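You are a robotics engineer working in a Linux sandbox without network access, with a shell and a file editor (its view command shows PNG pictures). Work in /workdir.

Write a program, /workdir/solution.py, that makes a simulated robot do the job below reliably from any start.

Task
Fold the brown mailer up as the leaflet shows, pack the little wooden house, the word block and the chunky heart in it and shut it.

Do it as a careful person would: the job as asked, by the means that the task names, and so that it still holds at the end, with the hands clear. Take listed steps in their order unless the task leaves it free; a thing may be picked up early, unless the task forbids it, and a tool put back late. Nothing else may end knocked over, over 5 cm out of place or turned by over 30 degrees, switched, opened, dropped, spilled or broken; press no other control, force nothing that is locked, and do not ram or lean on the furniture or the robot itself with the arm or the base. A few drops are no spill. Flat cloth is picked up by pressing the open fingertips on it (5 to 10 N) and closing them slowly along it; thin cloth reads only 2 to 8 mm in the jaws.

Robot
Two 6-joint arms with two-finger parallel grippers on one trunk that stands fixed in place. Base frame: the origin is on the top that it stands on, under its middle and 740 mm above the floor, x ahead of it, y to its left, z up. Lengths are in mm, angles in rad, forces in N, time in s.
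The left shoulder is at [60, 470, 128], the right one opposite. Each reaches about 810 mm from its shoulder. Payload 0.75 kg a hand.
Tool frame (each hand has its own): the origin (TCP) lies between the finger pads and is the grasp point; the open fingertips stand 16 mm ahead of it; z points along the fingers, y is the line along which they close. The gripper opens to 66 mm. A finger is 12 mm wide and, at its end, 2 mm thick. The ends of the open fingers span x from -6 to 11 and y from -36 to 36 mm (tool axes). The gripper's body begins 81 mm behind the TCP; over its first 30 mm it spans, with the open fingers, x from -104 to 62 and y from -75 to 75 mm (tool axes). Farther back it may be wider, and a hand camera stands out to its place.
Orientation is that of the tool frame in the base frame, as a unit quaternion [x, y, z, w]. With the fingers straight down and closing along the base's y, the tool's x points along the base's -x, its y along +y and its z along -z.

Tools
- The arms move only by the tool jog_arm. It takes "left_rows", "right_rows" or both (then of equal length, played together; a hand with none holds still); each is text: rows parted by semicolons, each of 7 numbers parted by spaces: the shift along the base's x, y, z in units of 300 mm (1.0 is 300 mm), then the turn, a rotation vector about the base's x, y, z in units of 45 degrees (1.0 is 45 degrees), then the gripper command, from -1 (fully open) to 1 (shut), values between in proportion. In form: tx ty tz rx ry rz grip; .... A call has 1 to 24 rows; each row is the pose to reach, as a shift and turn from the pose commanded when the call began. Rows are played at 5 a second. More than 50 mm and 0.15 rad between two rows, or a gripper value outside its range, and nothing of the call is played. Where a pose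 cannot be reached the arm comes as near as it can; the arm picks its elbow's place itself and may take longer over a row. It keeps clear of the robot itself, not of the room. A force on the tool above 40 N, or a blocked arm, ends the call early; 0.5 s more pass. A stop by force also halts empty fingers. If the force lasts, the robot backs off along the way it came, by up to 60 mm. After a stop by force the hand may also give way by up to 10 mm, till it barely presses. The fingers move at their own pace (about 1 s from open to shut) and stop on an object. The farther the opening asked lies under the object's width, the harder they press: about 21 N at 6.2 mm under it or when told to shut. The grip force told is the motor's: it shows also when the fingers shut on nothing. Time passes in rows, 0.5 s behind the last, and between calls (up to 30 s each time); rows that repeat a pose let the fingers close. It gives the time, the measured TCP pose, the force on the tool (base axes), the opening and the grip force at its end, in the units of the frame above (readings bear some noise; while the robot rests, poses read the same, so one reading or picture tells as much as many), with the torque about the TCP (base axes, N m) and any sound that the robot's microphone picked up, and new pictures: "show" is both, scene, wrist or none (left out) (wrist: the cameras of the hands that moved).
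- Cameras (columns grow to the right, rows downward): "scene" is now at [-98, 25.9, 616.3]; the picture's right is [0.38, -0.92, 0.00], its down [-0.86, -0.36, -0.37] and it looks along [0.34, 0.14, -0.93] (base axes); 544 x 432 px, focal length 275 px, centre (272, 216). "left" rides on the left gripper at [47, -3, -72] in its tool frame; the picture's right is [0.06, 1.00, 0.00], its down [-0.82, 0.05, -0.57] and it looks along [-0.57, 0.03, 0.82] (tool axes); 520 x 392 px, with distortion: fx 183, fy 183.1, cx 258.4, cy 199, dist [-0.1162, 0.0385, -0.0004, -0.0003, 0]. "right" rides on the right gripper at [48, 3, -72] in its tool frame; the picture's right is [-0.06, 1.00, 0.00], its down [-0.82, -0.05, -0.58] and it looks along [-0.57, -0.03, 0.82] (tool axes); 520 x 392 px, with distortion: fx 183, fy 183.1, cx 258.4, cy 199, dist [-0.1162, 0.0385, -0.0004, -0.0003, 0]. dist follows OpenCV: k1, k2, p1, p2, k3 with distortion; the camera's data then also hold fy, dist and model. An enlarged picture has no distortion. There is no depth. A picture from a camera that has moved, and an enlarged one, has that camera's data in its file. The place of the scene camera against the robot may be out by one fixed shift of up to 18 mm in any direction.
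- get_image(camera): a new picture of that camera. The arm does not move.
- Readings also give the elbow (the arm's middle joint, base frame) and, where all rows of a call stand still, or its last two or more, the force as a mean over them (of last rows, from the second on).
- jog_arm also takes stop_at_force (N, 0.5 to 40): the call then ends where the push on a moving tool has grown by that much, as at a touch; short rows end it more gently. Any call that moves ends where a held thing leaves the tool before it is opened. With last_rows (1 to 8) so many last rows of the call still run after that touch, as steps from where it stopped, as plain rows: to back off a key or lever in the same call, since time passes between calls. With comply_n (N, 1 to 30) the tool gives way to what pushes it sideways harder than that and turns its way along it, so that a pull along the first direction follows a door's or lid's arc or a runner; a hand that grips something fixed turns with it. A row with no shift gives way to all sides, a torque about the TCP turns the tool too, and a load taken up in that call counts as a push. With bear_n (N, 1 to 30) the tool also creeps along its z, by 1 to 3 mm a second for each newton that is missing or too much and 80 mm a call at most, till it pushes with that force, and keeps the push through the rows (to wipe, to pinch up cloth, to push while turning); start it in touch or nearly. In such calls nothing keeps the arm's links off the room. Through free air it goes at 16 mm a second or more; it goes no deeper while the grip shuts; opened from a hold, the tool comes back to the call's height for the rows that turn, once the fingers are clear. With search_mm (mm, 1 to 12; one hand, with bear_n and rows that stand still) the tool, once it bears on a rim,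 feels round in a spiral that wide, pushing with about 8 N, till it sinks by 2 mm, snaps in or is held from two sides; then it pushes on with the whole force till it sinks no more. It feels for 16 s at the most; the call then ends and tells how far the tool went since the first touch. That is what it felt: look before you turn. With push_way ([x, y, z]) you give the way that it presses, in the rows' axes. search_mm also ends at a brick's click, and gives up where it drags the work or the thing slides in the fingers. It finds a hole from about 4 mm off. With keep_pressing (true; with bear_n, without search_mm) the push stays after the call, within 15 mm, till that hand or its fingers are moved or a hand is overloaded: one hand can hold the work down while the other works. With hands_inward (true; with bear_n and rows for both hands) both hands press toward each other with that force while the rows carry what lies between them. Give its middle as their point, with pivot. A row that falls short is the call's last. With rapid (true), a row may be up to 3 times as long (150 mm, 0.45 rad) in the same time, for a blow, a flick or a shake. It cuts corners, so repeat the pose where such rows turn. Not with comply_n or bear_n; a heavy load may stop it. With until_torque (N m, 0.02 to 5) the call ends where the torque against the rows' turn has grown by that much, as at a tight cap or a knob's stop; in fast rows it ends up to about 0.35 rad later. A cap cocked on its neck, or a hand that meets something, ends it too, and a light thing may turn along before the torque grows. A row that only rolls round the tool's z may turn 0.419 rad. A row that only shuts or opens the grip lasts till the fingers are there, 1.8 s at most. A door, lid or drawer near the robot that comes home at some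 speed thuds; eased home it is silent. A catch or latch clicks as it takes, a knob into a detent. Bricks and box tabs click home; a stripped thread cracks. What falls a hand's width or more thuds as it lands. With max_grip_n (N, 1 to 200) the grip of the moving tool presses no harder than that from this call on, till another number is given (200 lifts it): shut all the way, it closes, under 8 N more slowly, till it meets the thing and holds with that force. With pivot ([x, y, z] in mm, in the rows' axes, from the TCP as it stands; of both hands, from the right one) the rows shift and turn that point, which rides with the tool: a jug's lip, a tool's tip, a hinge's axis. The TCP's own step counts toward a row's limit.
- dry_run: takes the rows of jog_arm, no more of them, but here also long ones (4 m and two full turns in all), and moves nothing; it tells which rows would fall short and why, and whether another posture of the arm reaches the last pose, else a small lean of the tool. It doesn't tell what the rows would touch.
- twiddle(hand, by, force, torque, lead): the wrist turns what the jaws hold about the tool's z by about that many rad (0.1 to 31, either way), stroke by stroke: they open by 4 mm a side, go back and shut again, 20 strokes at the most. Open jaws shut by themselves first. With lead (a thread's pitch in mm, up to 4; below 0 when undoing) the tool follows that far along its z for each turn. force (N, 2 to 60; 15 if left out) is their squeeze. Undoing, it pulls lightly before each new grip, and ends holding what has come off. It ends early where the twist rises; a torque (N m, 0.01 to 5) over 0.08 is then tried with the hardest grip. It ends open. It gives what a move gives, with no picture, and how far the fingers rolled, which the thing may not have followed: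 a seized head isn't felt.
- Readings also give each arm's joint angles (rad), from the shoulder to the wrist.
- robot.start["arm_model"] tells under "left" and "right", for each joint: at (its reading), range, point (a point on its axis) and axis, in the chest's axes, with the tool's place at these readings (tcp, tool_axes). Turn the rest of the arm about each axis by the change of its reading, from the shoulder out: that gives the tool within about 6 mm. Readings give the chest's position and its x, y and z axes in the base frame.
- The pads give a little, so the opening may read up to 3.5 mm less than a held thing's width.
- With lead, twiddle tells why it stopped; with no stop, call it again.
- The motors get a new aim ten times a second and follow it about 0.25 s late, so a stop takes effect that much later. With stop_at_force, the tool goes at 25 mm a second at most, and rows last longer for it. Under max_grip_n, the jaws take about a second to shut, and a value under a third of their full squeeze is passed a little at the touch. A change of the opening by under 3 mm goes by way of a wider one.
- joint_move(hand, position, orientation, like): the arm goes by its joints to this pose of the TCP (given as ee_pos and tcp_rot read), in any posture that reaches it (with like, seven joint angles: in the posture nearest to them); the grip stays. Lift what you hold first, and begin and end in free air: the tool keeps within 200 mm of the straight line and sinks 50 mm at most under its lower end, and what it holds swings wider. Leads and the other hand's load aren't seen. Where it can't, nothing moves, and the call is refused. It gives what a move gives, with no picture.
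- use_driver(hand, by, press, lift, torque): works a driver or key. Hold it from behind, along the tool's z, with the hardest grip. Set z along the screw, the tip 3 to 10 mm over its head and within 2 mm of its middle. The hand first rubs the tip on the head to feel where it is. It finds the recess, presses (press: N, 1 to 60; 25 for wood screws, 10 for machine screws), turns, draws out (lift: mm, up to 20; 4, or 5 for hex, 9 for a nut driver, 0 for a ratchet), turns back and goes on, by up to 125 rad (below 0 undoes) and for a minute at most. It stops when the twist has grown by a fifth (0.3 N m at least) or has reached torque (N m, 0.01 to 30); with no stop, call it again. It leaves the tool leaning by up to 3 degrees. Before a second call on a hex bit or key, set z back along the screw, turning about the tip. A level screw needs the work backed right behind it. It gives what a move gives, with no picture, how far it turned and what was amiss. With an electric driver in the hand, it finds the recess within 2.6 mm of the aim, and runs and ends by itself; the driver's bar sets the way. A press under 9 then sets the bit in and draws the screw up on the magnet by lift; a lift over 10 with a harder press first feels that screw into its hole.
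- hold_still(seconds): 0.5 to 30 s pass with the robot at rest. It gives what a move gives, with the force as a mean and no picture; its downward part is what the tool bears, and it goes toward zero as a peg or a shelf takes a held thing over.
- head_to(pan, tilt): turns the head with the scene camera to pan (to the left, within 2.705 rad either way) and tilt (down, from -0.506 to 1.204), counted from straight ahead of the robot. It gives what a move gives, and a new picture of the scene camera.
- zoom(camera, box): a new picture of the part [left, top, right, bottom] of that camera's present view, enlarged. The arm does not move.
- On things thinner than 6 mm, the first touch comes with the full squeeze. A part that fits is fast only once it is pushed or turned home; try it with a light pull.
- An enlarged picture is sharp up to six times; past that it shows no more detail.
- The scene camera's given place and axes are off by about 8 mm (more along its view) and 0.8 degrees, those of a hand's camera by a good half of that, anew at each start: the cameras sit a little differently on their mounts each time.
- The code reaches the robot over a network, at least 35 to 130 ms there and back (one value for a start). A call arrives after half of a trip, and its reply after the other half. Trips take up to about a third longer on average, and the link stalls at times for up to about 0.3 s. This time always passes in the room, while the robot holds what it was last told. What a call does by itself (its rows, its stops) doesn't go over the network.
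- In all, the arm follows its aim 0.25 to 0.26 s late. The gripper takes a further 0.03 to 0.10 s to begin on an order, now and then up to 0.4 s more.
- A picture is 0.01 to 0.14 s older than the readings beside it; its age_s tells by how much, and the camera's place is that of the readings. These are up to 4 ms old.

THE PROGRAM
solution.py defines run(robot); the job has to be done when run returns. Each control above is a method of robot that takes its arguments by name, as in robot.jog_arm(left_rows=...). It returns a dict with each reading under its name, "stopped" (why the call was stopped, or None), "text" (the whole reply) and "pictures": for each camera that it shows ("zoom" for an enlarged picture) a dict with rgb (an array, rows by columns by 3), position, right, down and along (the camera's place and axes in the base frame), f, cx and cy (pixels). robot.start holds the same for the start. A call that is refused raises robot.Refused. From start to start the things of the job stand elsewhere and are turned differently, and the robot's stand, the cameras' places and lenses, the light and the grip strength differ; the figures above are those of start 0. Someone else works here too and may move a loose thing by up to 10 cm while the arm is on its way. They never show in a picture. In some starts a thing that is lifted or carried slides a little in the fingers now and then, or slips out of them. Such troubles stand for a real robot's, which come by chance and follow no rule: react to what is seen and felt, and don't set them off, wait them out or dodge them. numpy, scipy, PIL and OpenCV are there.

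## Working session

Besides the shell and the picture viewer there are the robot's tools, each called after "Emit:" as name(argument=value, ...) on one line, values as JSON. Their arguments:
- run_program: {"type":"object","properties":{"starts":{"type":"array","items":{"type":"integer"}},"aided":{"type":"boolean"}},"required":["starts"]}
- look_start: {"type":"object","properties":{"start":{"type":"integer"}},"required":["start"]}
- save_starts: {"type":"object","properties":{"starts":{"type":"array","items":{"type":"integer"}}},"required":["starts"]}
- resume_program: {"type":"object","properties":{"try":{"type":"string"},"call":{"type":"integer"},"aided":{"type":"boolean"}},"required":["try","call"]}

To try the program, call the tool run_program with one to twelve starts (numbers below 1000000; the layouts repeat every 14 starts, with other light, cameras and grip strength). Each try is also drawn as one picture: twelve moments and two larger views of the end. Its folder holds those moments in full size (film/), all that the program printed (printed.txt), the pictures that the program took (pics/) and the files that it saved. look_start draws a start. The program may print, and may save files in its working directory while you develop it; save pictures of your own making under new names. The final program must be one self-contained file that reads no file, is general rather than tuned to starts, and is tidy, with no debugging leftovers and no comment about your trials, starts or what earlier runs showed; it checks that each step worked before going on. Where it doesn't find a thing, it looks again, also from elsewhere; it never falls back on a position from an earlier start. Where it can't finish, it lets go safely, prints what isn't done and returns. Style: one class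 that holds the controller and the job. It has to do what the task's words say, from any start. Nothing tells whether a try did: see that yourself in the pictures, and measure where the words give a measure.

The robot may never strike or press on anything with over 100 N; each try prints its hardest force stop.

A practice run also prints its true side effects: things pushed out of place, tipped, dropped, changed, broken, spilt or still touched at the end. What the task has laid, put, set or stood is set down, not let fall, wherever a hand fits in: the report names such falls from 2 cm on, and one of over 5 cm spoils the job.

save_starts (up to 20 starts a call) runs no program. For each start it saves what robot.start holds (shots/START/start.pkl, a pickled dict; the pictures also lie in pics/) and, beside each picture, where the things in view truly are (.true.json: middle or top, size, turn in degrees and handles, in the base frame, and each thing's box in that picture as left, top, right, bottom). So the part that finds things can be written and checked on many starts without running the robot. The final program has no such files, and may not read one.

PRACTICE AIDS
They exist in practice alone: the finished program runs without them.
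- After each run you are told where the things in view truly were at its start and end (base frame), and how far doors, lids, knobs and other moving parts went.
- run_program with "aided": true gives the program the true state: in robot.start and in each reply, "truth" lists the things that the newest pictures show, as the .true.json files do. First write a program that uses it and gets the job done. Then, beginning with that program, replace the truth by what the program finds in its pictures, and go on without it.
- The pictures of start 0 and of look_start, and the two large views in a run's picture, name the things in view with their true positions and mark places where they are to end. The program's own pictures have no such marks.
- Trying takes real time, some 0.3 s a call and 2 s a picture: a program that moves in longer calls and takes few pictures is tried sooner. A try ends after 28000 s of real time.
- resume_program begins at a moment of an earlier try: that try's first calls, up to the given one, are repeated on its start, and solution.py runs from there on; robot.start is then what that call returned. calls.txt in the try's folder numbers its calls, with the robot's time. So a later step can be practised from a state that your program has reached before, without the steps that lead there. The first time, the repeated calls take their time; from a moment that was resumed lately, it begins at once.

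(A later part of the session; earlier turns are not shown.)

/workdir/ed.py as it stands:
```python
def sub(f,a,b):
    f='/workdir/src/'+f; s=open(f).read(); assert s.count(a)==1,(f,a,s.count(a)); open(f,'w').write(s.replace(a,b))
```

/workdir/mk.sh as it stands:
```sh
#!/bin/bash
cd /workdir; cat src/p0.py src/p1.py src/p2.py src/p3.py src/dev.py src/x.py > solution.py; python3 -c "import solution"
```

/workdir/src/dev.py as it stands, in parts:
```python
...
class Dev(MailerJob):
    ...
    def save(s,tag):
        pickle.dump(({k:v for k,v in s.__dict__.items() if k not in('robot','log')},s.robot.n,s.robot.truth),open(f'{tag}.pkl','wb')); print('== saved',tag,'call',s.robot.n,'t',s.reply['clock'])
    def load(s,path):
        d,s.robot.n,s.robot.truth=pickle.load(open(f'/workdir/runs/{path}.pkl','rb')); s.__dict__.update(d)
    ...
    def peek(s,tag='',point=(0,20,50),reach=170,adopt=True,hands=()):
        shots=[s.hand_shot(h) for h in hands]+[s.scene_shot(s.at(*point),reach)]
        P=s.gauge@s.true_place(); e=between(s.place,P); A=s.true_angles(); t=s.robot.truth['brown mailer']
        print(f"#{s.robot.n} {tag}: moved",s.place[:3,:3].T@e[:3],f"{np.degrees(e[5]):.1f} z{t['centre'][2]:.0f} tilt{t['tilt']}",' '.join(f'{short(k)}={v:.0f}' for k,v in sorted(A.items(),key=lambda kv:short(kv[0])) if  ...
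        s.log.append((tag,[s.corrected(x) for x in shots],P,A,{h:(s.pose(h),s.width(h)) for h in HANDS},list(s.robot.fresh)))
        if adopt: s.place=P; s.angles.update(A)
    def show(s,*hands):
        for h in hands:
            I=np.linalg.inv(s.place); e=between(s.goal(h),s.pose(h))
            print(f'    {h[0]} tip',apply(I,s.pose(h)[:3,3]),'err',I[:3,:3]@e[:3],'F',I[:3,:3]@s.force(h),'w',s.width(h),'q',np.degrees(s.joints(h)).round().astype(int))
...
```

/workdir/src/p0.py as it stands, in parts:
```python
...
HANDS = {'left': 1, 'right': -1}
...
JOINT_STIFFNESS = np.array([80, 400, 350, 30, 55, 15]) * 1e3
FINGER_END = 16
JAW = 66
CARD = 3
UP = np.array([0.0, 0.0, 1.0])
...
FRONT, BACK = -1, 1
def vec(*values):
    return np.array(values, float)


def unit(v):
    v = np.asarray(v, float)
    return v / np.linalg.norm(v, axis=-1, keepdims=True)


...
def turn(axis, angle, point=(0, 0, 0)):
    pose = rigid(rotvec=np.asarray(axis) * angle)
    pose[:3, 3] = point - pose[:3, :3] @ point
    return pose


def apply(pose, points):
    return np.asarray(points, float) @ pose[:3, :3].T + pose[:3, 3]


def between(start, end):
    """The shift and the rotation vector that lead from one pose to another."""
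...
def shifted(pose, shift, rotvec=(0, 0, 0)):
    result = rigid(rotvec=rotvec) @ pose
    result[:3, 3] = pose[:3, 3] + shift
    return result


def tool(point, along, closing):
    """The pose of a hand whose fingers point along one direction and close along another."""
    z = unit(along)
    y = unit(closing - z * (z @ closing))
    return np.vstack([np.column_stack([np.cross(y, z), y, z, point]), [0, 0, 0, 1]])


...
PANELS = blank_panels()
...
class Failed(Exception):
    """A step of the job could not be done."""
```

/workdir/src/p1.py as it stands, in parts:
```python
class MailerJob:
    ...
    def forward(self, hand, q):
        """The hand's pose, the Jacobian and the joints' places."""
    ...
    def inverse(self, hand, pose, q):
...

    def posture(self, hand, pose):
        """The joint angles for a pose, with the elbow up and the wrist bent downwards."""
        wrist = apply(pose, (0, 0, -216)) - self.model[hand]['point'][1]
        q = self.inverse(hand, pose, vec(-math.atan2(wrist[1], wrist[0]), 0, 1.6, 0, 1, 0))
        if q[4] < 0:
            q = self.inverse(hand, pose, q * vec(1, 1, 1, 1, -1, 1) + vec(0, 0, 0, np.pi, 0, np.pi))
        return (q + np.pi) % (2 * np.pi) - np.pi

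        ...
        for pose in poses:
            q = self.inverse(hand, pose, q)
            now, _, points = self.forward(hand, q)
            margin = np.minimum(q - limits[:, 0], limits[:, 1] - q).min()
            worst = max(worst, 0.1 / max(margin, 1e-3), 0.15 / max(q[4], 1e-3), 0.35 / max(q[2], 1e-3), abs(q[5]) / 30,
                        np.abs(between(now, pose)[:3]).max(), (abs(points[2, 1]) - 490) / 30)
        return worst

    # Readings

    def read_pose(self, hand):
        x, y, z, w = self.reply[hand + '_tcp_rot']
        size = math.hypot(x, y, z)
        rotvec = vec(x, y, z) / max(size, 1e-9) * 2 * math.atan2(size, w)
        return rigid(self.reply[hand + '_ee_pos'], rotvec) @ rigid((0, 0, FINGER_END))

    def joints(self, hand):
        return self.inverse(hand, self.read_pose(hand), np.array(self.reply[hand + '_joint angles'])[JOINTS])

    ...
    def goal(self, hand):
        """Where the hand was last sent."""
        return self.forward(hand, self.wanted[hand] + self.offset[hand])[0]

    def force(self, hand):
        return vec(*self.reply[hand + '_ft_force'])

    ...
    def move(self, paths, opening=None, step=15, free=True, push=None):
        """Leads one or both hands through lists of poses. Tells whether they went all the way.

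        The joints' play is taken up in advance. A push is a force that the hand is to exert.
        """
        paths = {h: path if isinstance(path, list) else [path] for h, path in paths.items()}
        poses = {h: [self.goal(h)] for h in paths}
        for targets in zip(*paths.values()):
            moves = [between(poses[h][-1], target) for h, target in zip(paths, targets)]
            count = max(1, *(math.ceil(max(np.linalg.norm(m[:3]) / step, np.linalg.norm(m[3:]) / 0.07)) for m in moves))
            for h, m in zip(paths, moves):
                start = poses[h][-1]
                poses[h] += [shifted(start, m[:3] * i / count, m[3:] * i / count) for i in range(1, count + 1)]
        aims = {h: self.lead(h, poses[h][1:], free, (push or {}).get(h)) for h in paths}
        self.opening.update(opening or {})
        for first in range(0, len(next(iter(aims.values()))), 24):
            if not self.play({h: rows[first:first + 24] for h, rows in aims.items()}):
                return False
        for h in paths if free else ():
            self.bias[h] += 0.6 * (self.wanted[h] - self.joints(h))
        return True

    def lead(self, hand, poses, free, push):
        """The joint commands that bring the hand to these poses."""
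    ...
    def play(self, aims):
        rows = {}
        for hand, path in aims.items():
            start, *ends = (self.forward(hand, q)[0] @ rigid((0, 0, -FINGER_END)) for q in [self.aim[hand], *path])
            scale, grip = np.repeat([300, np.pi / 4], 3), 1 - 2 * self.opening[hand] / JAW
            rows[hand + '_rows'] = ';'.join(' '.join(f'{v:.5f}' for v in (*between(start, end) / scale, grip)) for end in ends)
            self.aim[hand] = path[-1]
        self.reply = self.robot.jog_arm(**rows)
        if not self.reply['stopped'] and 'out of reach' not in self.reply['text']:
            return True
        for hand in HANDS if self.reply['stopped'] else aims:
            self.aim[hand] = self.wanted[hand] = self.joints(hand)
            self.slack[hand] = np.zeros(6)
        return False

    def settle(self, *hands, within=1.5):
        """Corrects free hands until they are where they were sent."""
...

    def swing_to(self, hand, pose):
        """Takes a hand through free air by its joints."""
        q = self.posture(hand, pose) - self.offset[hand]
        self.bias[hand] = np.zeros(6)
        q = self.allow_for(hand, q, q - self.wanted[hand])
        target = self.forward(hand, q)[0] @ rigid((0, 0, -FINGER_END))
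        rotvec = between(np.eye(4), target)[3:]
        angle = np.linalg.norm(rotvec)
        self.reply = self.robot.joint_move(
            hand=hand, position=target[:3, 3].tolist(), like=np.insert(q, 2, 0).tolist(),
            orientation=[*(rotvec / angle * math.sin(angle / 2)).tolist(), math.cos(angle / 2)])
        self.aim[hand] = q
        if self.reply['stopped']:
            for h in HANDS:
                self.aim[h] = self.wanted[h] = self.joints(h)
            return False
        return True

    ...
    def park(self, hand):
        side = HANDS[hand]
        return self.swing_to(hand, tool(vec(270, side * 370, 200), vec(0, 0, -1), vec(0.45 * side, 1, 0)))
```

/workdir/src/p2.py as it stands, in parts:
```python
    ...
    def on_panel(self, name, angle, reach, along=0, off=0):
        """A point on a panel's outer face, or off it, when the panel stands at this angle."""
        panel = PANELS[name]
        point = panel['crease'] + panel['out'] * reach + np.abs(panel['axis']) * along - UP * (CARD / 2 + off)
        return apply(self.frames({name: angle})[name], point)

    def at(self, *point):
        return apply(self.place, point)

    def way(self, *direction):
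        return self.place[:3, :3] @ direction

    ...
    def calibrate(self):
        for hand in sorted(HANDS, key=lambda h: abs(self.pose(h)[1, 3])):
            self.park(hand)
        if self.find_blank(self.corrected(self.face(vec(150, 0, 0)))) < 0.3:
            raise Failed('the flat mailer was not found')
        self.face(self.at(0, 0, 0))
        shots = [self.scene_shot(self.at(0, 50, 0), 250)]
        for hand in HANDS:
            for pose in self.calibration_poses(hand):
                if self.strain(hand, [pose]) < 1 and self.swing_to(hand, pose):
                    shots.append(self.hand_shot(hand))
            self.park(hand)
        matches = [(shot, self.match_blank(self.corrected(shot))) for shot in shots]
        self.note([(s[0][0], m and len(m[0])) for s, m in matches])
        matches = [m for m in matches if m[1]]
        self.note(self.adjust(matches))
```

Emit:
resume_program(try="runs/019_start2", call=53, aided=true)

```text
start 2: the program crashed; ended at 152 s after 82 calls; force stops 0; side effects: mailer is still touched; mailer front is still touched; picture: runs/022_start2/film.png
truly, at the start (base frame, mm): brown mailer middle [222.0, -42.0, 2.0], turned 91.0 degrees; little wooden house middle [217.0, 343.0, 13.0], turned -102.0 degrees; brown mailer inside top [218.0, -42.0, 3.0], turned 91.0 degrees; word block middle [209.0, 264.0, 13.0], turned 169.0 degrees; chunky heart middle [225.0, 424.0, 13.0], turned -178.0 degrees; brown mailer front wall middle [303.0, -41.0, 2.0], turned to 0.0 degrees (shut 90.0, open 0.0); brown mailer right front ear middle [300.0, 70.0, 2.0], turned to -0.0 degrees (shut 90.0, open 0.0); brown mailer right outer wall middle [221.0, 78.0, 2.0], turned to -0.0 degrees (shut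 90.0, open 0.0); brown mailer right wall top middle [220.0, 110.0, 2.0], turned to 0.0 degrees (shut 90.0, open 0.0); brown mailer right inner wall middle [220.0, 141.0, 2.0], turned to 0.0 degrees (shut 90.0, open 0.0); brown mailer left front ear middle [303.0, -151.0, 2.0], turned to -0.0 degrees (shut 90.0, open 0.0); brown mailer back wall middle [141.0, -43.0, 2.0], turned to -0.0 degrees (shut 90.0, open 0.0); brown mailer right back ear middle [141.0, 68.0, 2.0], turned to 0.0 degrees (shut 90.0, open 0.0); brown mailer left outer wall middle [224.0, -161.0, 2.0], turned to -0.0 degrees (shut 90.0, open 0.0); brown mailer left wall top middle [224.0, -193.0, 2.0], turned to 0.0 degrees (shut 90.0, open 0.0); brown mailer left back ear middle [144.0, -153.0, 2.0], turned to 0.0 degrees (shut 90.0, open 0.0)
truly, at the end (base frame, mm): brown mailer middle [203.0, -39.0, 2.0], turned 85.0 degrees; little wooden house middle [217.0, 343.0, 13.0], turned -102.0 degrees; brown mailer inside top [199.0, -39.0, 3.0], turned 85.0 degrees; word block middle [209.0, 264.0, 13.0], turned 169.0 degrees; chunky heart middle [225.0, 424.0, 13.0], turned -178.0 degrees; brown mailer front wall middle [282.0, -47.0, 7.0], turned to 10.7 degrees (shut 90.0, open 0.0); brown mailer back wall middle [122.0, -32.0, 2.0], turned to 0.2 degrees (shut 90.0, open 0.0); brown mailer left front ear middle [271.0, -156.0, 7.0], turned to 0.5 degrees (shut 90.0, open 0.0); brown mailer right outer wall middle [214.0, 80.0, 2.0], turned to 0.9 degrees (shut 90.0, open 0.0); brown mailer right front ear middle [291.0, 63.0, 7.0], turned to 0.6 degrees (shut 90.0, open 0.0); brown mailer right back ear middle [133.0, 78.0, 2.0], turned to 0.0 degrees (shut 90.0, open 0.0); brown mailer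 right wall top middle [216.0, 111.0, 3.0], turned to -0.1 degrees (shut 90.0, open 0.0); brown mailer left outer wall middle [192.0, -158.0, 2.0], turned to 0.2 degrees (shut 90.0, open 0.0); brown mailer left back ear middle [113.0, -142.0, 2.0], turned to 0.4 degrees (shut 90.0, open 0.0); brown mailer right inner wall middle [219.0, 143.0, 3.0], turned to -0.1 degrees (shut 90.0, open 0.0); brown mailer left wall top middle [189.0, -190.0, 2.0], turned to -0.2 degrees (shut 90.0, open 0.0)
truly, parts that move: brown mailer front wall turns from 90 (shut) to 0 (open) degrees: 0 at the start, 0 to 12.8 on the way, 10.7 at the end; brown mailer right front ear turns from 90 (shut) to 0 (open) degrees: -0 at the start, -0 to 0.6 on the way, 0.6 at the end; brown mailer right outer wall turns from 90 (shut) to 0 (open) degrees: -0 at the start, -0 to 1 on the way, 0.9 at the end; brown mailer right wall top turns from 90 (shut) to 0 (open) degrees: 0 at the start, -0.1 to 0 on the way, -0.1 at the end; brown mailer right inner wall turns from 90 (shut) to 0 (open) degrees: 0 at the start, -0.1 to 0 on the way, -0.1 at the end; brown mailer left front ear turns from 90 (shut) to 0 (open) degrees: -0 at the start, -0 to 0.5 on the way, 0.5 at the end; brown mailer back wall turns from 90 (shut) to 0 (open) degrees: -0 at the start, -0 to 0.2 on the way, 0.2 at the end; brown mailer right back ear turns from 90 (shut) to 0 (open) degrees: 0 at the start, 0 to 0 on the way, 0 at the end
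 z2 tilt0 
#70 pitch 50 push 3 step 3 down 2 low 0.7 dz 0.5 F [  6.4 -11.4   1.9] [ 3.3 -4.4 -2.9] rise 11.7: moved [1.  0.8 0. ] -0.0 z2 tilt0 
#78 pitch 50 push 6 step 3 down 2 low 0.8 dz 1.6 F [  8.6 -18.3  -1.9] [  7.9 -14.8  -4. ] rise 12.9: moved [0.4 2.6 0. ] -1.0 z2 tilt0 FW=12
#85 pitch 50 push 10 step 3 down 2 low 0.9 dz 3.2 F [  7.  -20.7  -1.5] [  0.6 -14.2  -4.5] rise 11.3: moved [-0.2  6.4  0. ] -2.3 z2 tilt0 FW=13
#94 pitch 50 push 6 step 8 down 2 low 0.8 dz 0.9 F [  8.  -18.9  -0.6] [ 1.2 -2.1 -3.6] rise 10.9: moved [-0.   0.4  0. ] -0.0 z2 tilt0 
#103 pitch 50 push 6 step 3 down 10 low 0.2 dz 0.5 F [  6.4 -12.3   4.3] [  3.8 -13.1  -5.3] rise 13.0: moved [-0.   0.4  0. ] -0.2 z2 tilt0 FW=10
#111 pitch 50 push 3 step 8 down 6 low 0.8 dz 0.5 F [  6.5 -10.5   0.4] [ 3.4 -2.8 -2.3] rise 17.6: moved [0. 0. 0.] 0.0 z2 tilt0 
#119 pitch 65 push 3 step 3 down 2 low 0.3 dz 0.8 F [  8.3 -11.2  -1.3] [ 0.2  0.5 -3.3] rise 15.4: moved [ 0.  -0.2  0. ] -0.0 z2 tilt0 
#128 pitch 65 push 6 step 3 down 2 low 0.4 dz 1.6 F [  7.4 -14.   -2.5] [ 0.3 -0.6 -3.3] rise 14.9: moved [0. 0. 0.] 0.0 z2 tilt0 
#134 pitch 65 push 10 step 3 down 2 low 0.5 dz 1.0 F [  5.9 -18.9  -1.2] [ -0.2 -14.1  -4.4] rise 12.6: moved [-0.  9.  0.] -2.5 z2 tilt0 FW=11
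REFUSED 135 jog_arm row 1 steps farther than a row can; nothing moved
Traceback (most recent call last):
  File "solution.py", line 664, in run
    try: experiment(j)
         ~~~~~~~~~~^^^
  File "solution.py", line 689, in experiment
    self.move({hand:shifted(j.goal(hand),out*15)})
    ~~~~~~~~~^^^^^^^^^^^^^^^^^^^^^^^^^^^^^^^^^^^^^
  File "solution.py", line 288, in move
    if not self.play({h: rows[first:first + 24] for h, rows in aims.items()}):
           ~~~~~~~~~^^^^^^^^^^^^^^^^^^^^^^^^^^^^^^^^^^^^^^^^^^^^^^^^^^^^^^^^^
  File "solution.py", line 321, in play
    self.reply = self.robot.jog_arm(**rows)
                 ~~~~~~~~~~~~~~~~~~^^^^^^^^
  File "solution.py", line 623, in f
    try: rep=getattr(s._r,k)(**kw)
             ~~~~~~~~~~~~~~~^^^^^^
Refused: row 1 steps farther than a row can; nothing moved
```

```bash
cd /workdir
python3 - <<'E'
from ed import sub
sub('p1.py','''        self.opening.update(opening or {})
        for first in range(0, len(next(iter(aims.values()))), 24):
            if not self.play({h: rows[first:first + 24] for h, rows in aims.items()}):
                return False
''','''        self.opening.update(opening or {})
        rows = [np.array([self.aim[h] for h in paths])]
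        for row in np.stack(list(aims.values()), 1):
            rows += list(np.linspace(rows[-1], row, 2 + int(np.abs(row - rows[-1]).sum(1).max() / 0.12))[1:])
        for first in range(1, len(rows), 24):
            if not self.play(dict(zip(paths, np.stack(rows[first:first + 24], 1)))):
                return False
''')
sub('p1.py','''        if not self.reply['stopped'] and 'out of reach' not in self.reply['text']:''','''        if not self.reply['stopped'] and not any(words in self.reply['text'] for words in ('out of reach', 'stopped in')):''')
s=open('src/p1.py').read(); a=s.index('    def posture('); b=s.index('    # Readings')
s=s[:a]+'''    def posture(self, hand, poses):
        """How awkward a path is at best (over 1: not to be tried), and the joint angles that it begins with."""
        wrist = apply(poses[0], (0, 0, -216)) - self.model[hand]['point'][1]
        q = self.inverse(hand, poses[0], vec(-math.atan2(wrist[1], wrist[0]), 0, 1.6, 0, 1, 0))
        flipped = self.inverse(hand, poses[0], q * vec(1, 1, 1, 1, -1, 1) + vec(0, 0, 0, np.pi, 0, np.pi))
        starts = (np.array([q, flipped]) + np.pi) % (2 * np.pi) - np.pi
        return min(((self.strain(hand, poses, q), q) for q in starts), key=lambda choice: choice[0])

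    def strain(self, hand, poses, q):
        """Grows near the joints' ends, with a straight wrist or elbow, near the mast and with the elbow far out."""
        limits, bend, worst = self.model[hand]['range'], np.sign(q[4]), 0
        for pose in poses:
            q = self.inverse(hand, pose, q)
            now, _, points = self.forward(hand, q)
            body = apply(pose, HAND_SPHERES[:, :3])
            mast = np.linalg.norm(body[:, :2] - np.outer(body[:, 2], MAST_LEAN), axis=1) - HAND_SPHERES[:, 3]
            margins = (np.minimum(q - limits[:, 0], limits[:, 1] - q).min() / 0.1, bend * q[4] / 0.15, q[2] / 0.35,
                       (mast.min() - MAST_RADIUS) / 20)
            worst = max(worst, 1 / max(min(margins), 1e-3), np.abs(between(now, pose)[:3]).max(),
                        (abs(points[2, 1]) - 490) / 30)
        return worst + (abs(q[3]) + abs(q[5])) / 50

'''+s[b:]
s=s.replace('''    def swing_to(self, hand, pose):
        """Takes a hand through free air by its joints."""
        q = self.posture(hand, pose) - self.offset[hand]
''','''    def swing_to(self, hand, poses):
        """Takes a hand through free air, by its joints, to the start of a path."""
        q = self.posture(hand, poses)[1] - self.offset[hand]
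''').replace("self.swing_to(hand, tool(vec(270, side * 370, 200), vec(0, 0, -1), vec(0.45 * side, 1, 0)))","self.swing_to(hand, [tool(vec(270, side * 370, 200), vec(0, 0, -1), vec(0.45 * side, 1, 0))])")
open('src/p1.py','w').write(s)
sub('p2.py','if self.strain(hand, [pose]) < 1 and self.swing_to(hand, pose):','if self.posture(hand, [pose])[0] < 1 and self.swing_to(hand, [pose]):')
sub('p0.py','FINGER_END = 16\n','''HAND_SPHERES = np.array([(0, 0, -20, 12), (0, 0, -60, 26), (0, 55, -112, 24), (0, -55, -112, 24), (48, 0, -88, 22),
                         (-78, 0, -126, 32), (0, 0, -150, 42), (0, 0, -216, 42)], float)
MAST_LEAN = np.array([-0.15, 0.0])
MAST_RADIUS = 35
FINGER_END = 16
''')
E
cat > src/p3.py <<'E'
    # Moves that the folds are made of

    def note(self, *a):
        print(*a)

    def side_of(self, hand):
        """The side of the mailer that faces this hand's arm."""
        return HANDS[hand] if self.place[1, 0] > 0 else -HANDS[hand]

    def hand_for(self, side):
        return next(h for h in HANDS if self.side_of(h) == side)

    @staticmethod
    def other(hand):
        return next(h for h in HANDS if h != hand)

    def easiest(self, hand, *paths):
        """The first of the paths that is easy enough, with either finger in the lead."""
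        options = [(self.posture(hand, option)[0], option) for path in paths
                   for option in (path, [pose @ turn(UP, np.pi) for pose in path])]
        best = min(range(len(options)), key=lambda i: (max(options[i][0], 0.6), i // 2, options[i][0]))
        self.note('    strain', hand, [round(float(o[0]), 2) for o in options], best)
        if options[best][0] > 1.5:
            raise Failed(f'the {hand} hand cannot reach its work')
        return options[best][1]

    def arrive(self, hand, path, opening):
        """Comes down from free air on the start of a path."""
        above = shifted(path[0], UP * max(40, 140 - path[0][2, 3]))
        self.swing_to(hand, [above, *path])
        self.move({hand: path[0]}, {hand: opening})
        self.settle(hand)

    def rise(self, hand, height=140):
        pose = self.goal(hand)
        self.move({hand: shifted(pose, UP * max(0, height - pose[2, 3]))})

    def press(self, hand, force, gap):
        """Lowers a hand across a small gap until it bears on what is beneath."""
        free, low = self.force(hand)[2], shifted(self.goal(hand), -UP * gap)
        for push in np.linspace(0.4 * force, 2 * force, 6):
            self.move({hand: low}, step=3, free=False, push={hand: -UP * push})
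            if self.force(hand)[2] - free > force:
                return

    def lean(self, side, yaw, pitch):
        """A way for the fingers to point: from one side of the mailer, or round from its back by yaw, and down."""
        yaw, pitch = np.radians([yaw, pitch])
        return self.way(-side * math.cos(yaw) * math.cos(pitch), -math.sin(yaw) * math.cos(pitch), -math.sin(pitch))

    def hold_floor(self, hand, x, y, yaw=0, force=16):
        side = self.side_of(hand)
        ways = [self.lean(side, yaw, pitch) for pitch in (58, 66, 75)]
        paths = [[tool(self.at(x, y, CARD + 8), way, closing)] for way in ways for closing in (UP, np.cross(UP, way))]
        self.arrive(hand, self.easiest(hand, *paths), 0)
        self.press(hand, force, 8)

    @staticmethod
    def lower_finger(points, pointing, opening):
        """The poses that lead the lower finger's end through these points."""
        upward = unit(UP - pointing * pointing[2])
        return [tool(point + upward * opening / 2, pointing, upward) for point in points]

    def towards_crease(self, name, pitch):
        return -self.way(*PANELS[name]['out']) * math.cos(math.radians(pitch)) - UP * math.sin(math.radians(pitch))

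    def scoop(self, hand, name, length, along, push=11, opening=36):
        """Creases a flat panel: a fingertip on the table bears on its cut edge and lifts it by friction."""
        arc = [(0, length + 7, -7), (0, length + 7, 2), *((a, length, 0) for a in range(0, 49, 8))]
        points = [self.on_panel(name, angle, reach, along, off) for angle, reach, off in arc]
        path = self.easiest(hand, *(self.lower_finger(points, self.towards_crease(name, pitch), opening) for pitch in (50, 58, 66)))
        out, crease = self.way(*PANELS[name]['out']), self.on_panel(name, 0, 0, along) + path[0][:3, 3] - points[0]
        self.arrive(hand, path, opening)
        self.move({hand: path[1]}, step=3, free=False, push={hand: -UP * 3})
        table = self.pose(hand)[2, 3] - path[2][2, 3]
        path = [shifted(pose, UP * table) for pose in path]
        self.move({hand: path[2]}, step=3, free=False, push={hand: -out * push * 0.7 - UP * 5}); self.show(hand); self.note('    table', table)
        self.move({hand: path[3:]}, step=3, free=False, push={hand: lambda pose: push * unit(crease - pose[:3, 3])})
        self.show(hand); self.peek('scooped', adopt=False)
        self.move({hand: shifted(self.goal(hand), out * 30 + UP * 10)}, step=8, free=False)

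    def raise_front(self, hand, along, angle, opening=36):
        """Gets a finger under the creased front wall and pushes it to this angle."""
        name = ('wall', FRONT)
        now = self.angles[name]
        points = [self.on_panel(name, now, 66, along, 7), self.on_panel(name, now, 50, along, 5),
                  *(self.on_panel(name, a, 44, along) for a in np.linspace(max(now, 40), angle, 8))]
        points = [np.maximum(point, (-np.inf, -np.inf, 2.5)) for point in points]
        path = self.easiest(hand, *(self.lower_finger(points, self.towards_crease(name, pitch), opening) for pitch in (50, 58, 66)))
        self.move({hand: path}, {hand: opening}, step=6)
        self.settle(hand); self.show(hand); self.peek(f'pushed {angle}', adopt=False)
        self.move({hand: self.lower_finger([self.on_panel(name, angle - 40, r, along) for r in (44, 66)], path[0][:3, 2], opening) if path[0][2, 1] > 0 else
                   [p @ turn(UP, np.pi) for p in self.lower_finger([self.on_panel(name, angle - 40, r, along) for r in (44, 66)], path[0][:3, 2], opening)]}, step=8)
E
cat > src/x.py <<'E'
def experiment(j):
    j.load('019_start2/cal'); self=j; W=('wall',FRONT)
    hand=min(HANDS,key=lambda h:np.linalg.norm(j.at(0,-200,0)-j.model[h]['point'][1])); s=j.side_of(hand); o=j.other(hand)
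    j.hold_floor(o,s*12,12,yaw=25); j.show(o); j.peek('held')
    j.scoop(hand,W,57.2,s*22); j.peek('rest')
    for a in (90,105,112):
        j.raise_front(hand,s*22,a); j.peek('rest')
    j.rise(hand); j.rise(o); j.park(o); j.peek('up'); j.save('front')
E
./mk.sh
```

```text
(no output)
```

Emit:
resume_program(try="runs/019_start2", call=53, aided=true)

```text
start 2: the program ran to its end; ended at 132 s after 42 calls; force stops 1, the hardest at 40 N; side effects: none; picture: runs/023_start2/film.png
truly, at the start (base frame, mm): brown mailer middle [222.0, -42.0, 2.0], turned 91.0 degrees; little wooden house middle [217.0, 343.0, 13.0], turned -102.0 degrees; brown mailer inside top [218.0, -42.0, 3.0], turned 91.0 degrees; word block middle [209.0, 264.0, 13.0], turned 169.0 degrees; chunky heart middle [225.0, 424.0, 13.0], turned -178.0 degrees; brown mailer front wall middle [303.0, -41.0, 2.0], turned to 0.0 degrees (shut 90.0, open 0.0); brown mailer right front ear middle [300.0, 70.0, 2.0], turned to -0.0 degrees (shut 90.0, open 0.0); brown mailer right outer wall middle [221.0, 78.0, 2.0], turned to -0.0 degrees (shut 90.0, open 0.0); brown mailer right wall top middle [220.0, 110.0, 2.0], turned to 0.0 degrees (shut 90.0, open 0.0); brown mailer right inner wall middle [220.0, 141.0, 2.0], turned to 0.0 degrees (shut 90.0, open 0.0); brown mailer left front ear middle [303.0, -151.0, 2.0], turned to -0.0 degrees (shut 90.0, open 0.0); brown mailer back wall middle [141.0, -43.0, 2.0], turned to -0.0 degrees (shut 90.0, open 0.0); brown mailer right back ear middle [141.0, 68.0, 2.0], turned to 0.0 degrees (shut 90.0, open 0.0); brown mailer left outer wall middle [224.0, -161.0, 2.0], turned to -0.0 degrees (shut 90.0, open 0.0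); brown mailer left wall top middle [224.0, -193.0, 2.0], turned to 0.0 degrees (shut 90.0, open 0.0); brown mailer left back ear middle [144.0, -153.0, 2.0], turned to 0.0 degrees (shut 90.0, open 0.0)
truly, at the end (base frame, mm): brown mailer middle [207.0, -41.0, 2.0], turned 88.0 degrees; little wooden house middle [217.0, 343.0, 13.0], turned -102.0 degrees; brown mailer inside top [203.0, -41.0, 3.0], turned 88.0 degrees; word block middle [209.0, 264.0, 13.0], turned 169.0 degrees; chunky heart middle [225.0, 424.0, 13.0], turned -178.0 degrees; brown mailer front wall middle [288.0, -44.0, 2.0], turned to 0.0 degrees (shut 90.0, open 0.0); brown mailer left front ear middle [283.0, -154.0, 2.0], turned to 0.1 degrees (shut 90.0, open 0.0); brown mailer right front ear middle [290.0, 66.0, 2.0], turned to 0.0 degrees (shut 90.0, open 0.0); brown mailer left outer wall middle [203.0, -161.0, 2.0], turned to 0.1 degrees (shut 90.0, open 0.0); brown mailer left wall top middle [202.0, -193.0, 2.0], turned to -0.1 degrees (shut 90.0, open 0.0); order tray middle [217.0, 343.0, 8.0], turned 174.0 degrees; brown mailer right outer wall middle [211.0, 78.0, 2.0], turned to 0.0 degrees (shut 90.0, open 0.0); brown mailer back wall middle [126.0, -39.0, 2.0], turned to 0.0 degrees (shut 90.0, open 0.0); brown mailer left inner wall middle [201.0, -224.0, 2.0], turned to -0.0 degrees (shut 90.0, open 0.0); brown mailer left back ear middle [124.0, -149.0, 2.0], turned to 0.2 degrees (shut 90.0, open 0.0); brown mailer right wall top middle [212.0, 110.0, 2.0], turned to 0.0 degrees (shut 90.0, open 0.0)
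truly, parts that move: brown mailer front wall turns from 90 (shut) to 0 (open) degrees: 0 at the start, 0 to 1.1 on the way, 0 at the end; brown mailer right front ear turns from 90 (shut) to 0 (open) degrees: -0 at the start, -0 to -0 on the way, 0 at the end; brown mailer right outer wall turns from 90 (shut) to 0 (open) degrees: -0 at the start, -0 to 0.7 on the way, 0 at the end; brown mailer right wall top turns from 90 (shut) to 0 (open) degrees: 0 at the start, 0 to 0 on the way, 0 at the end; brown mailer right inner wall turns from 90 (shut) to 0 (open) degrees: 0 at the start, 0 to 0 on the way, 0 at the end; brown mailer left front ear turns from 90 (shut) to 0 (open) degrees: -0 at the start, -0 to 0.2 on the way, 0.1 at the end; brown mailer back wall turns from 90 (shut) to 0 (open) degrees: -0 at the start, -0 to 0.1 on the way, 0 at the end; brown mailer right back ear turns from 90 (shut) to 0 (open) degrees: 0 at the start, 0 to 0 on the way, 0 at the end
    strain left [0.39, 0.41, 0.38, 0.42, 0.31, 0.28, 0.25, 0.54, 0.28, 0.28, 0.25, 0.81] 0
    l tip [-8.9 13.2  2.6] err [ 3.1  1.2 -0.4] F [-11.5  -0.9  22.2] w 0.0 q [ 75  27 100 -13  24 -67]
#61 held: moved [ 0.2 -0.4  0. ] 0.2 z2 tilt0 
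    strain right [0.44, 0.48, 0.38, 0.41, 0.33, 0.37] 0
    r tip [-20.6 -92.9  13.1] err [1.4 3.  0.7] F [  8.  -21.    1.2] w 37.3 q [ 47  53  52  28 101 -47]
    table 0.8922880697733149
   >> 66 stopped in row 3 (left hand): the force on the tool passed its limit at 40 N (the readings are from after the stop); the commanded pose is now the measured one
   STOP 66 stopped in row 3 (left hand): the force on the tool passed its limit at 40 N (the readings are from after the stop); the commanded pose is now the measured one
    r tip [-20.1 -88.3  16.9] err [0. 0. 0.] F [1.  0.3 0.1] w 35.8 q [ 47  53  52  28 102 -47]
#67 scooped: moved [1.1 6.6 0. ] -0.9 z2 tilt0 
#69 rest: moved [1.1 6.6 0. ] -0.9 z2 tilt0 
    strain right [0.42, 0.45, 0.36, 0.4, 0.32, 0.36] 0
    r tip [-22.6 -39.5  58.3] err [-0.6  0.7  1.2] F [-6.2  6.1 -0.5] w 35.8 q [ 51  40  68  30  96 -44]
#74 pushed 90: moved [0. 0. 0.] 0.0 z2 tilt0 
#76 rest: moved [0. 0. 0.] 0.0 z2 tilt0 
    strain right [0.42, 0.45, 0.36, 0.4, 0.32, 0.36] 0
    r tip [-21.6 -28.4  56.3] err [0.4 0.3 0.4] F [ 0.4 -0.8 -2.3] w 35.8 q [ 52  39  71  31  95 -44]
#81 pushed 105: moved [-0.2  4.4  0. ] -1.0 z2 tilt0 
#83 rest: moved [-0.2  4.4  0. ] -1.0 z2 tilt0 
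    strain right [0.39, 0.43, 0.35, 0.38, 0.31, 0.35] 0
    r tip [-21.7 -24.   55.7] err [ 0.3 -0.4  1.2] F [ 2.5 -1.8 -1.2] w 35.8 q [ 53  37  74  31  92 -44]
#89 pushed 112: moved [-0.7  4.6  0. ] -0.9 z2 tilt0 
#91 rest: moved [-0.7  4.6  0. ] -0.9 z2 tilt0 
#95 up: moved [0.2 0.  0. ] -0.0 z2 tilt0 
== saved front call 95 t 131.4
```

```bash
cd /workdir; ls src runs | tail -22 | tr '\n' ' '; awk '/^--- 56 /,/^--- 67 /' runs/023_start2/replies.txt | grep -E '^---|left_ee|left_ft|right_ft|stop' | cut -c1-150
```

```text
014_start10 014_start4 015_start1 015_start7 016_start1 016_start7 017_start1 018_start17 018_start4 019_start2 020_start2 021_start2 022_start2 023_start2  src: dev.py p0.py p1.py p2.py p3.py x.py --- 56 jog_arm {'left_rows': '-0.00138 0.01546 -0.03454 0.03615 0.01165 0.00759 1.00000;-0.00107 0.01555 -0.04332 0.03621 0.01125 0.00809 1.00000;-0.0
left_ee_pos: [210.2, -38.3, 19.0]
left_ft_force: [-0.7, 2.6, 11.9]
right_ft_force: [2.0, 1.6, 1.0]
--- 57 jog_arm {'left_rows': '-0.00298 0.01426 -0.02106 0.02643 0.00781 0.00434 1.00000'}
left_ee_pos: [210.2, -38.3, 19.0]
left_ft_force: [0.7, -2.1, 12.7]
right_ft_force: [2.3, 1.4, 1.0]
--- 58 jog_arm {'left_rows': '-0.00310 0.01454 -0.02073 0.02645 0.00778 0.00433 1.00000'}
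left_ee_pos: [210.2, -38.3, 18.9]
left_ft_force: [0.0, -3.9, 14.1]
right_ft_force: [2.9, 1.1, 0.8]
--- 59 jog_arm {'left_rows': '-0.00321 0.01482 -0.02040 0.02647 0.00776 0.00431 1.00000'}
left_ee_pos: [210.1, -37.9, 18.8]
left_ft_force: [1.8, -5.3, 18.2]
right_ft_force: [1.8, 1.4, -0.1]
--- 60 jog_arm {'left_rows': '-0.00331 0.01509 -0.02006 0.02648 0.00773 0.00430 1.00000'}
left_ee_pos: [210.5, -37.7, 18.8]
left_ft_force: [1.0, -11.5, 22.2]
right_ft_force: [3.0, 1.5, 0.8]
--- 61 zoom {'camera': 'scene', 'box': [181, 147, 358, 288]}
--- 62 joint_move {'hand': 'right', 'position': [331.6668361735028, -55.45953548705085, 157.2391754573405], 'like': [0.8026054740219424, 0.91759803617
left_ee_pos: [210.4, -37.4, 18.7]
left_ft_force: [1.7, -8.9, 20.3]
right_ft_force: [-8.6, -8.9, -2.3]
--- 63 jog_arm {'right_rows': '0.00048 -0.00081 0.00133 0.00801 -0.01092 -0.00305 -0.09091;0.00082 -0.00212 0.00243 0.01585 -0.02217 -0.00572 -0.09091
left_ee_pos: [210.3, -37.3, 18.7]
left_ft_force: [2.7, -8.4, 21.4]
right_ft_force: [1.6, 1.5, 1.6]
--- 64 jog_arm {'right_rows': '0.00605 -0.00317 -0.02229 -0.00736 -0.00894 0.00035 -0.09091;0.00609 -0.00324 -0.03230 -0.00741 -0.00903 0.00051 -0.090
left_ee_pos: [210.3, -37.2, 18.7]
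left_ft_force: [1.8, -9.5, 20.9]
right_ft_force: [-2.6, -3.6, 9.1]
--- 65 jog_arm {'right_rows': '-0.03594 0.02313 0.03300 0.01877 0.00365 0.02610 -0.09091;-0.07283 0.04484 0.06595 0.03749 0.00772 0.05242 -0.09091;-0.
left_ee_pos: [209.6, -37.1, 18.6]
left_ft_force: [-0.8, -3.1, 25.2]
right_ft_force: [20.9, 8.2, 1.2]
--- 66 jog_arm {'right_rows': '-0.03887 0.01803 0.03174 0.01414 0.03447 0.02375 -0.09091;-0.03878 0.01645 0.04178 0.01108 0.03460 0.02455 -0.09091;-0.
left_ee_pos: [206.7, -37.5, 20.2]
left_ft_force: [-0.6, 0.4, 0.9]
right_ft_force: [-0.3, 1.0, 0.1]
stops so far: 1, the hardest at 40 N
stopped in row 3 (left hand): the force on the tool passed its limit at 40 N (the readings are from after the stop); the commanded pose is now the mea
--- 67 zoom {'camera': 'scene', 'box': [181, 147, 358, 288]}
```

```bash
cd /workdir && ls && wc -l src/*.py
```

```text
an.py
base.py
cal0.py
e.py
e2.py
ed.py
fit0.py
fit_013_start1.pkl
fit_013_start15.pkl
fr0.py
fr1.py
geo.py
last.sh
lay.py
mk.sh
mont.py
pics
rect.py
runs
shots
solution.py
src
start0
v
   63 src/dev.py
  180 src/p0.py
  192 src/p1.py
  172 src/p2.py
   93 src/p3.py
    8 src/x.py
  708 total
```

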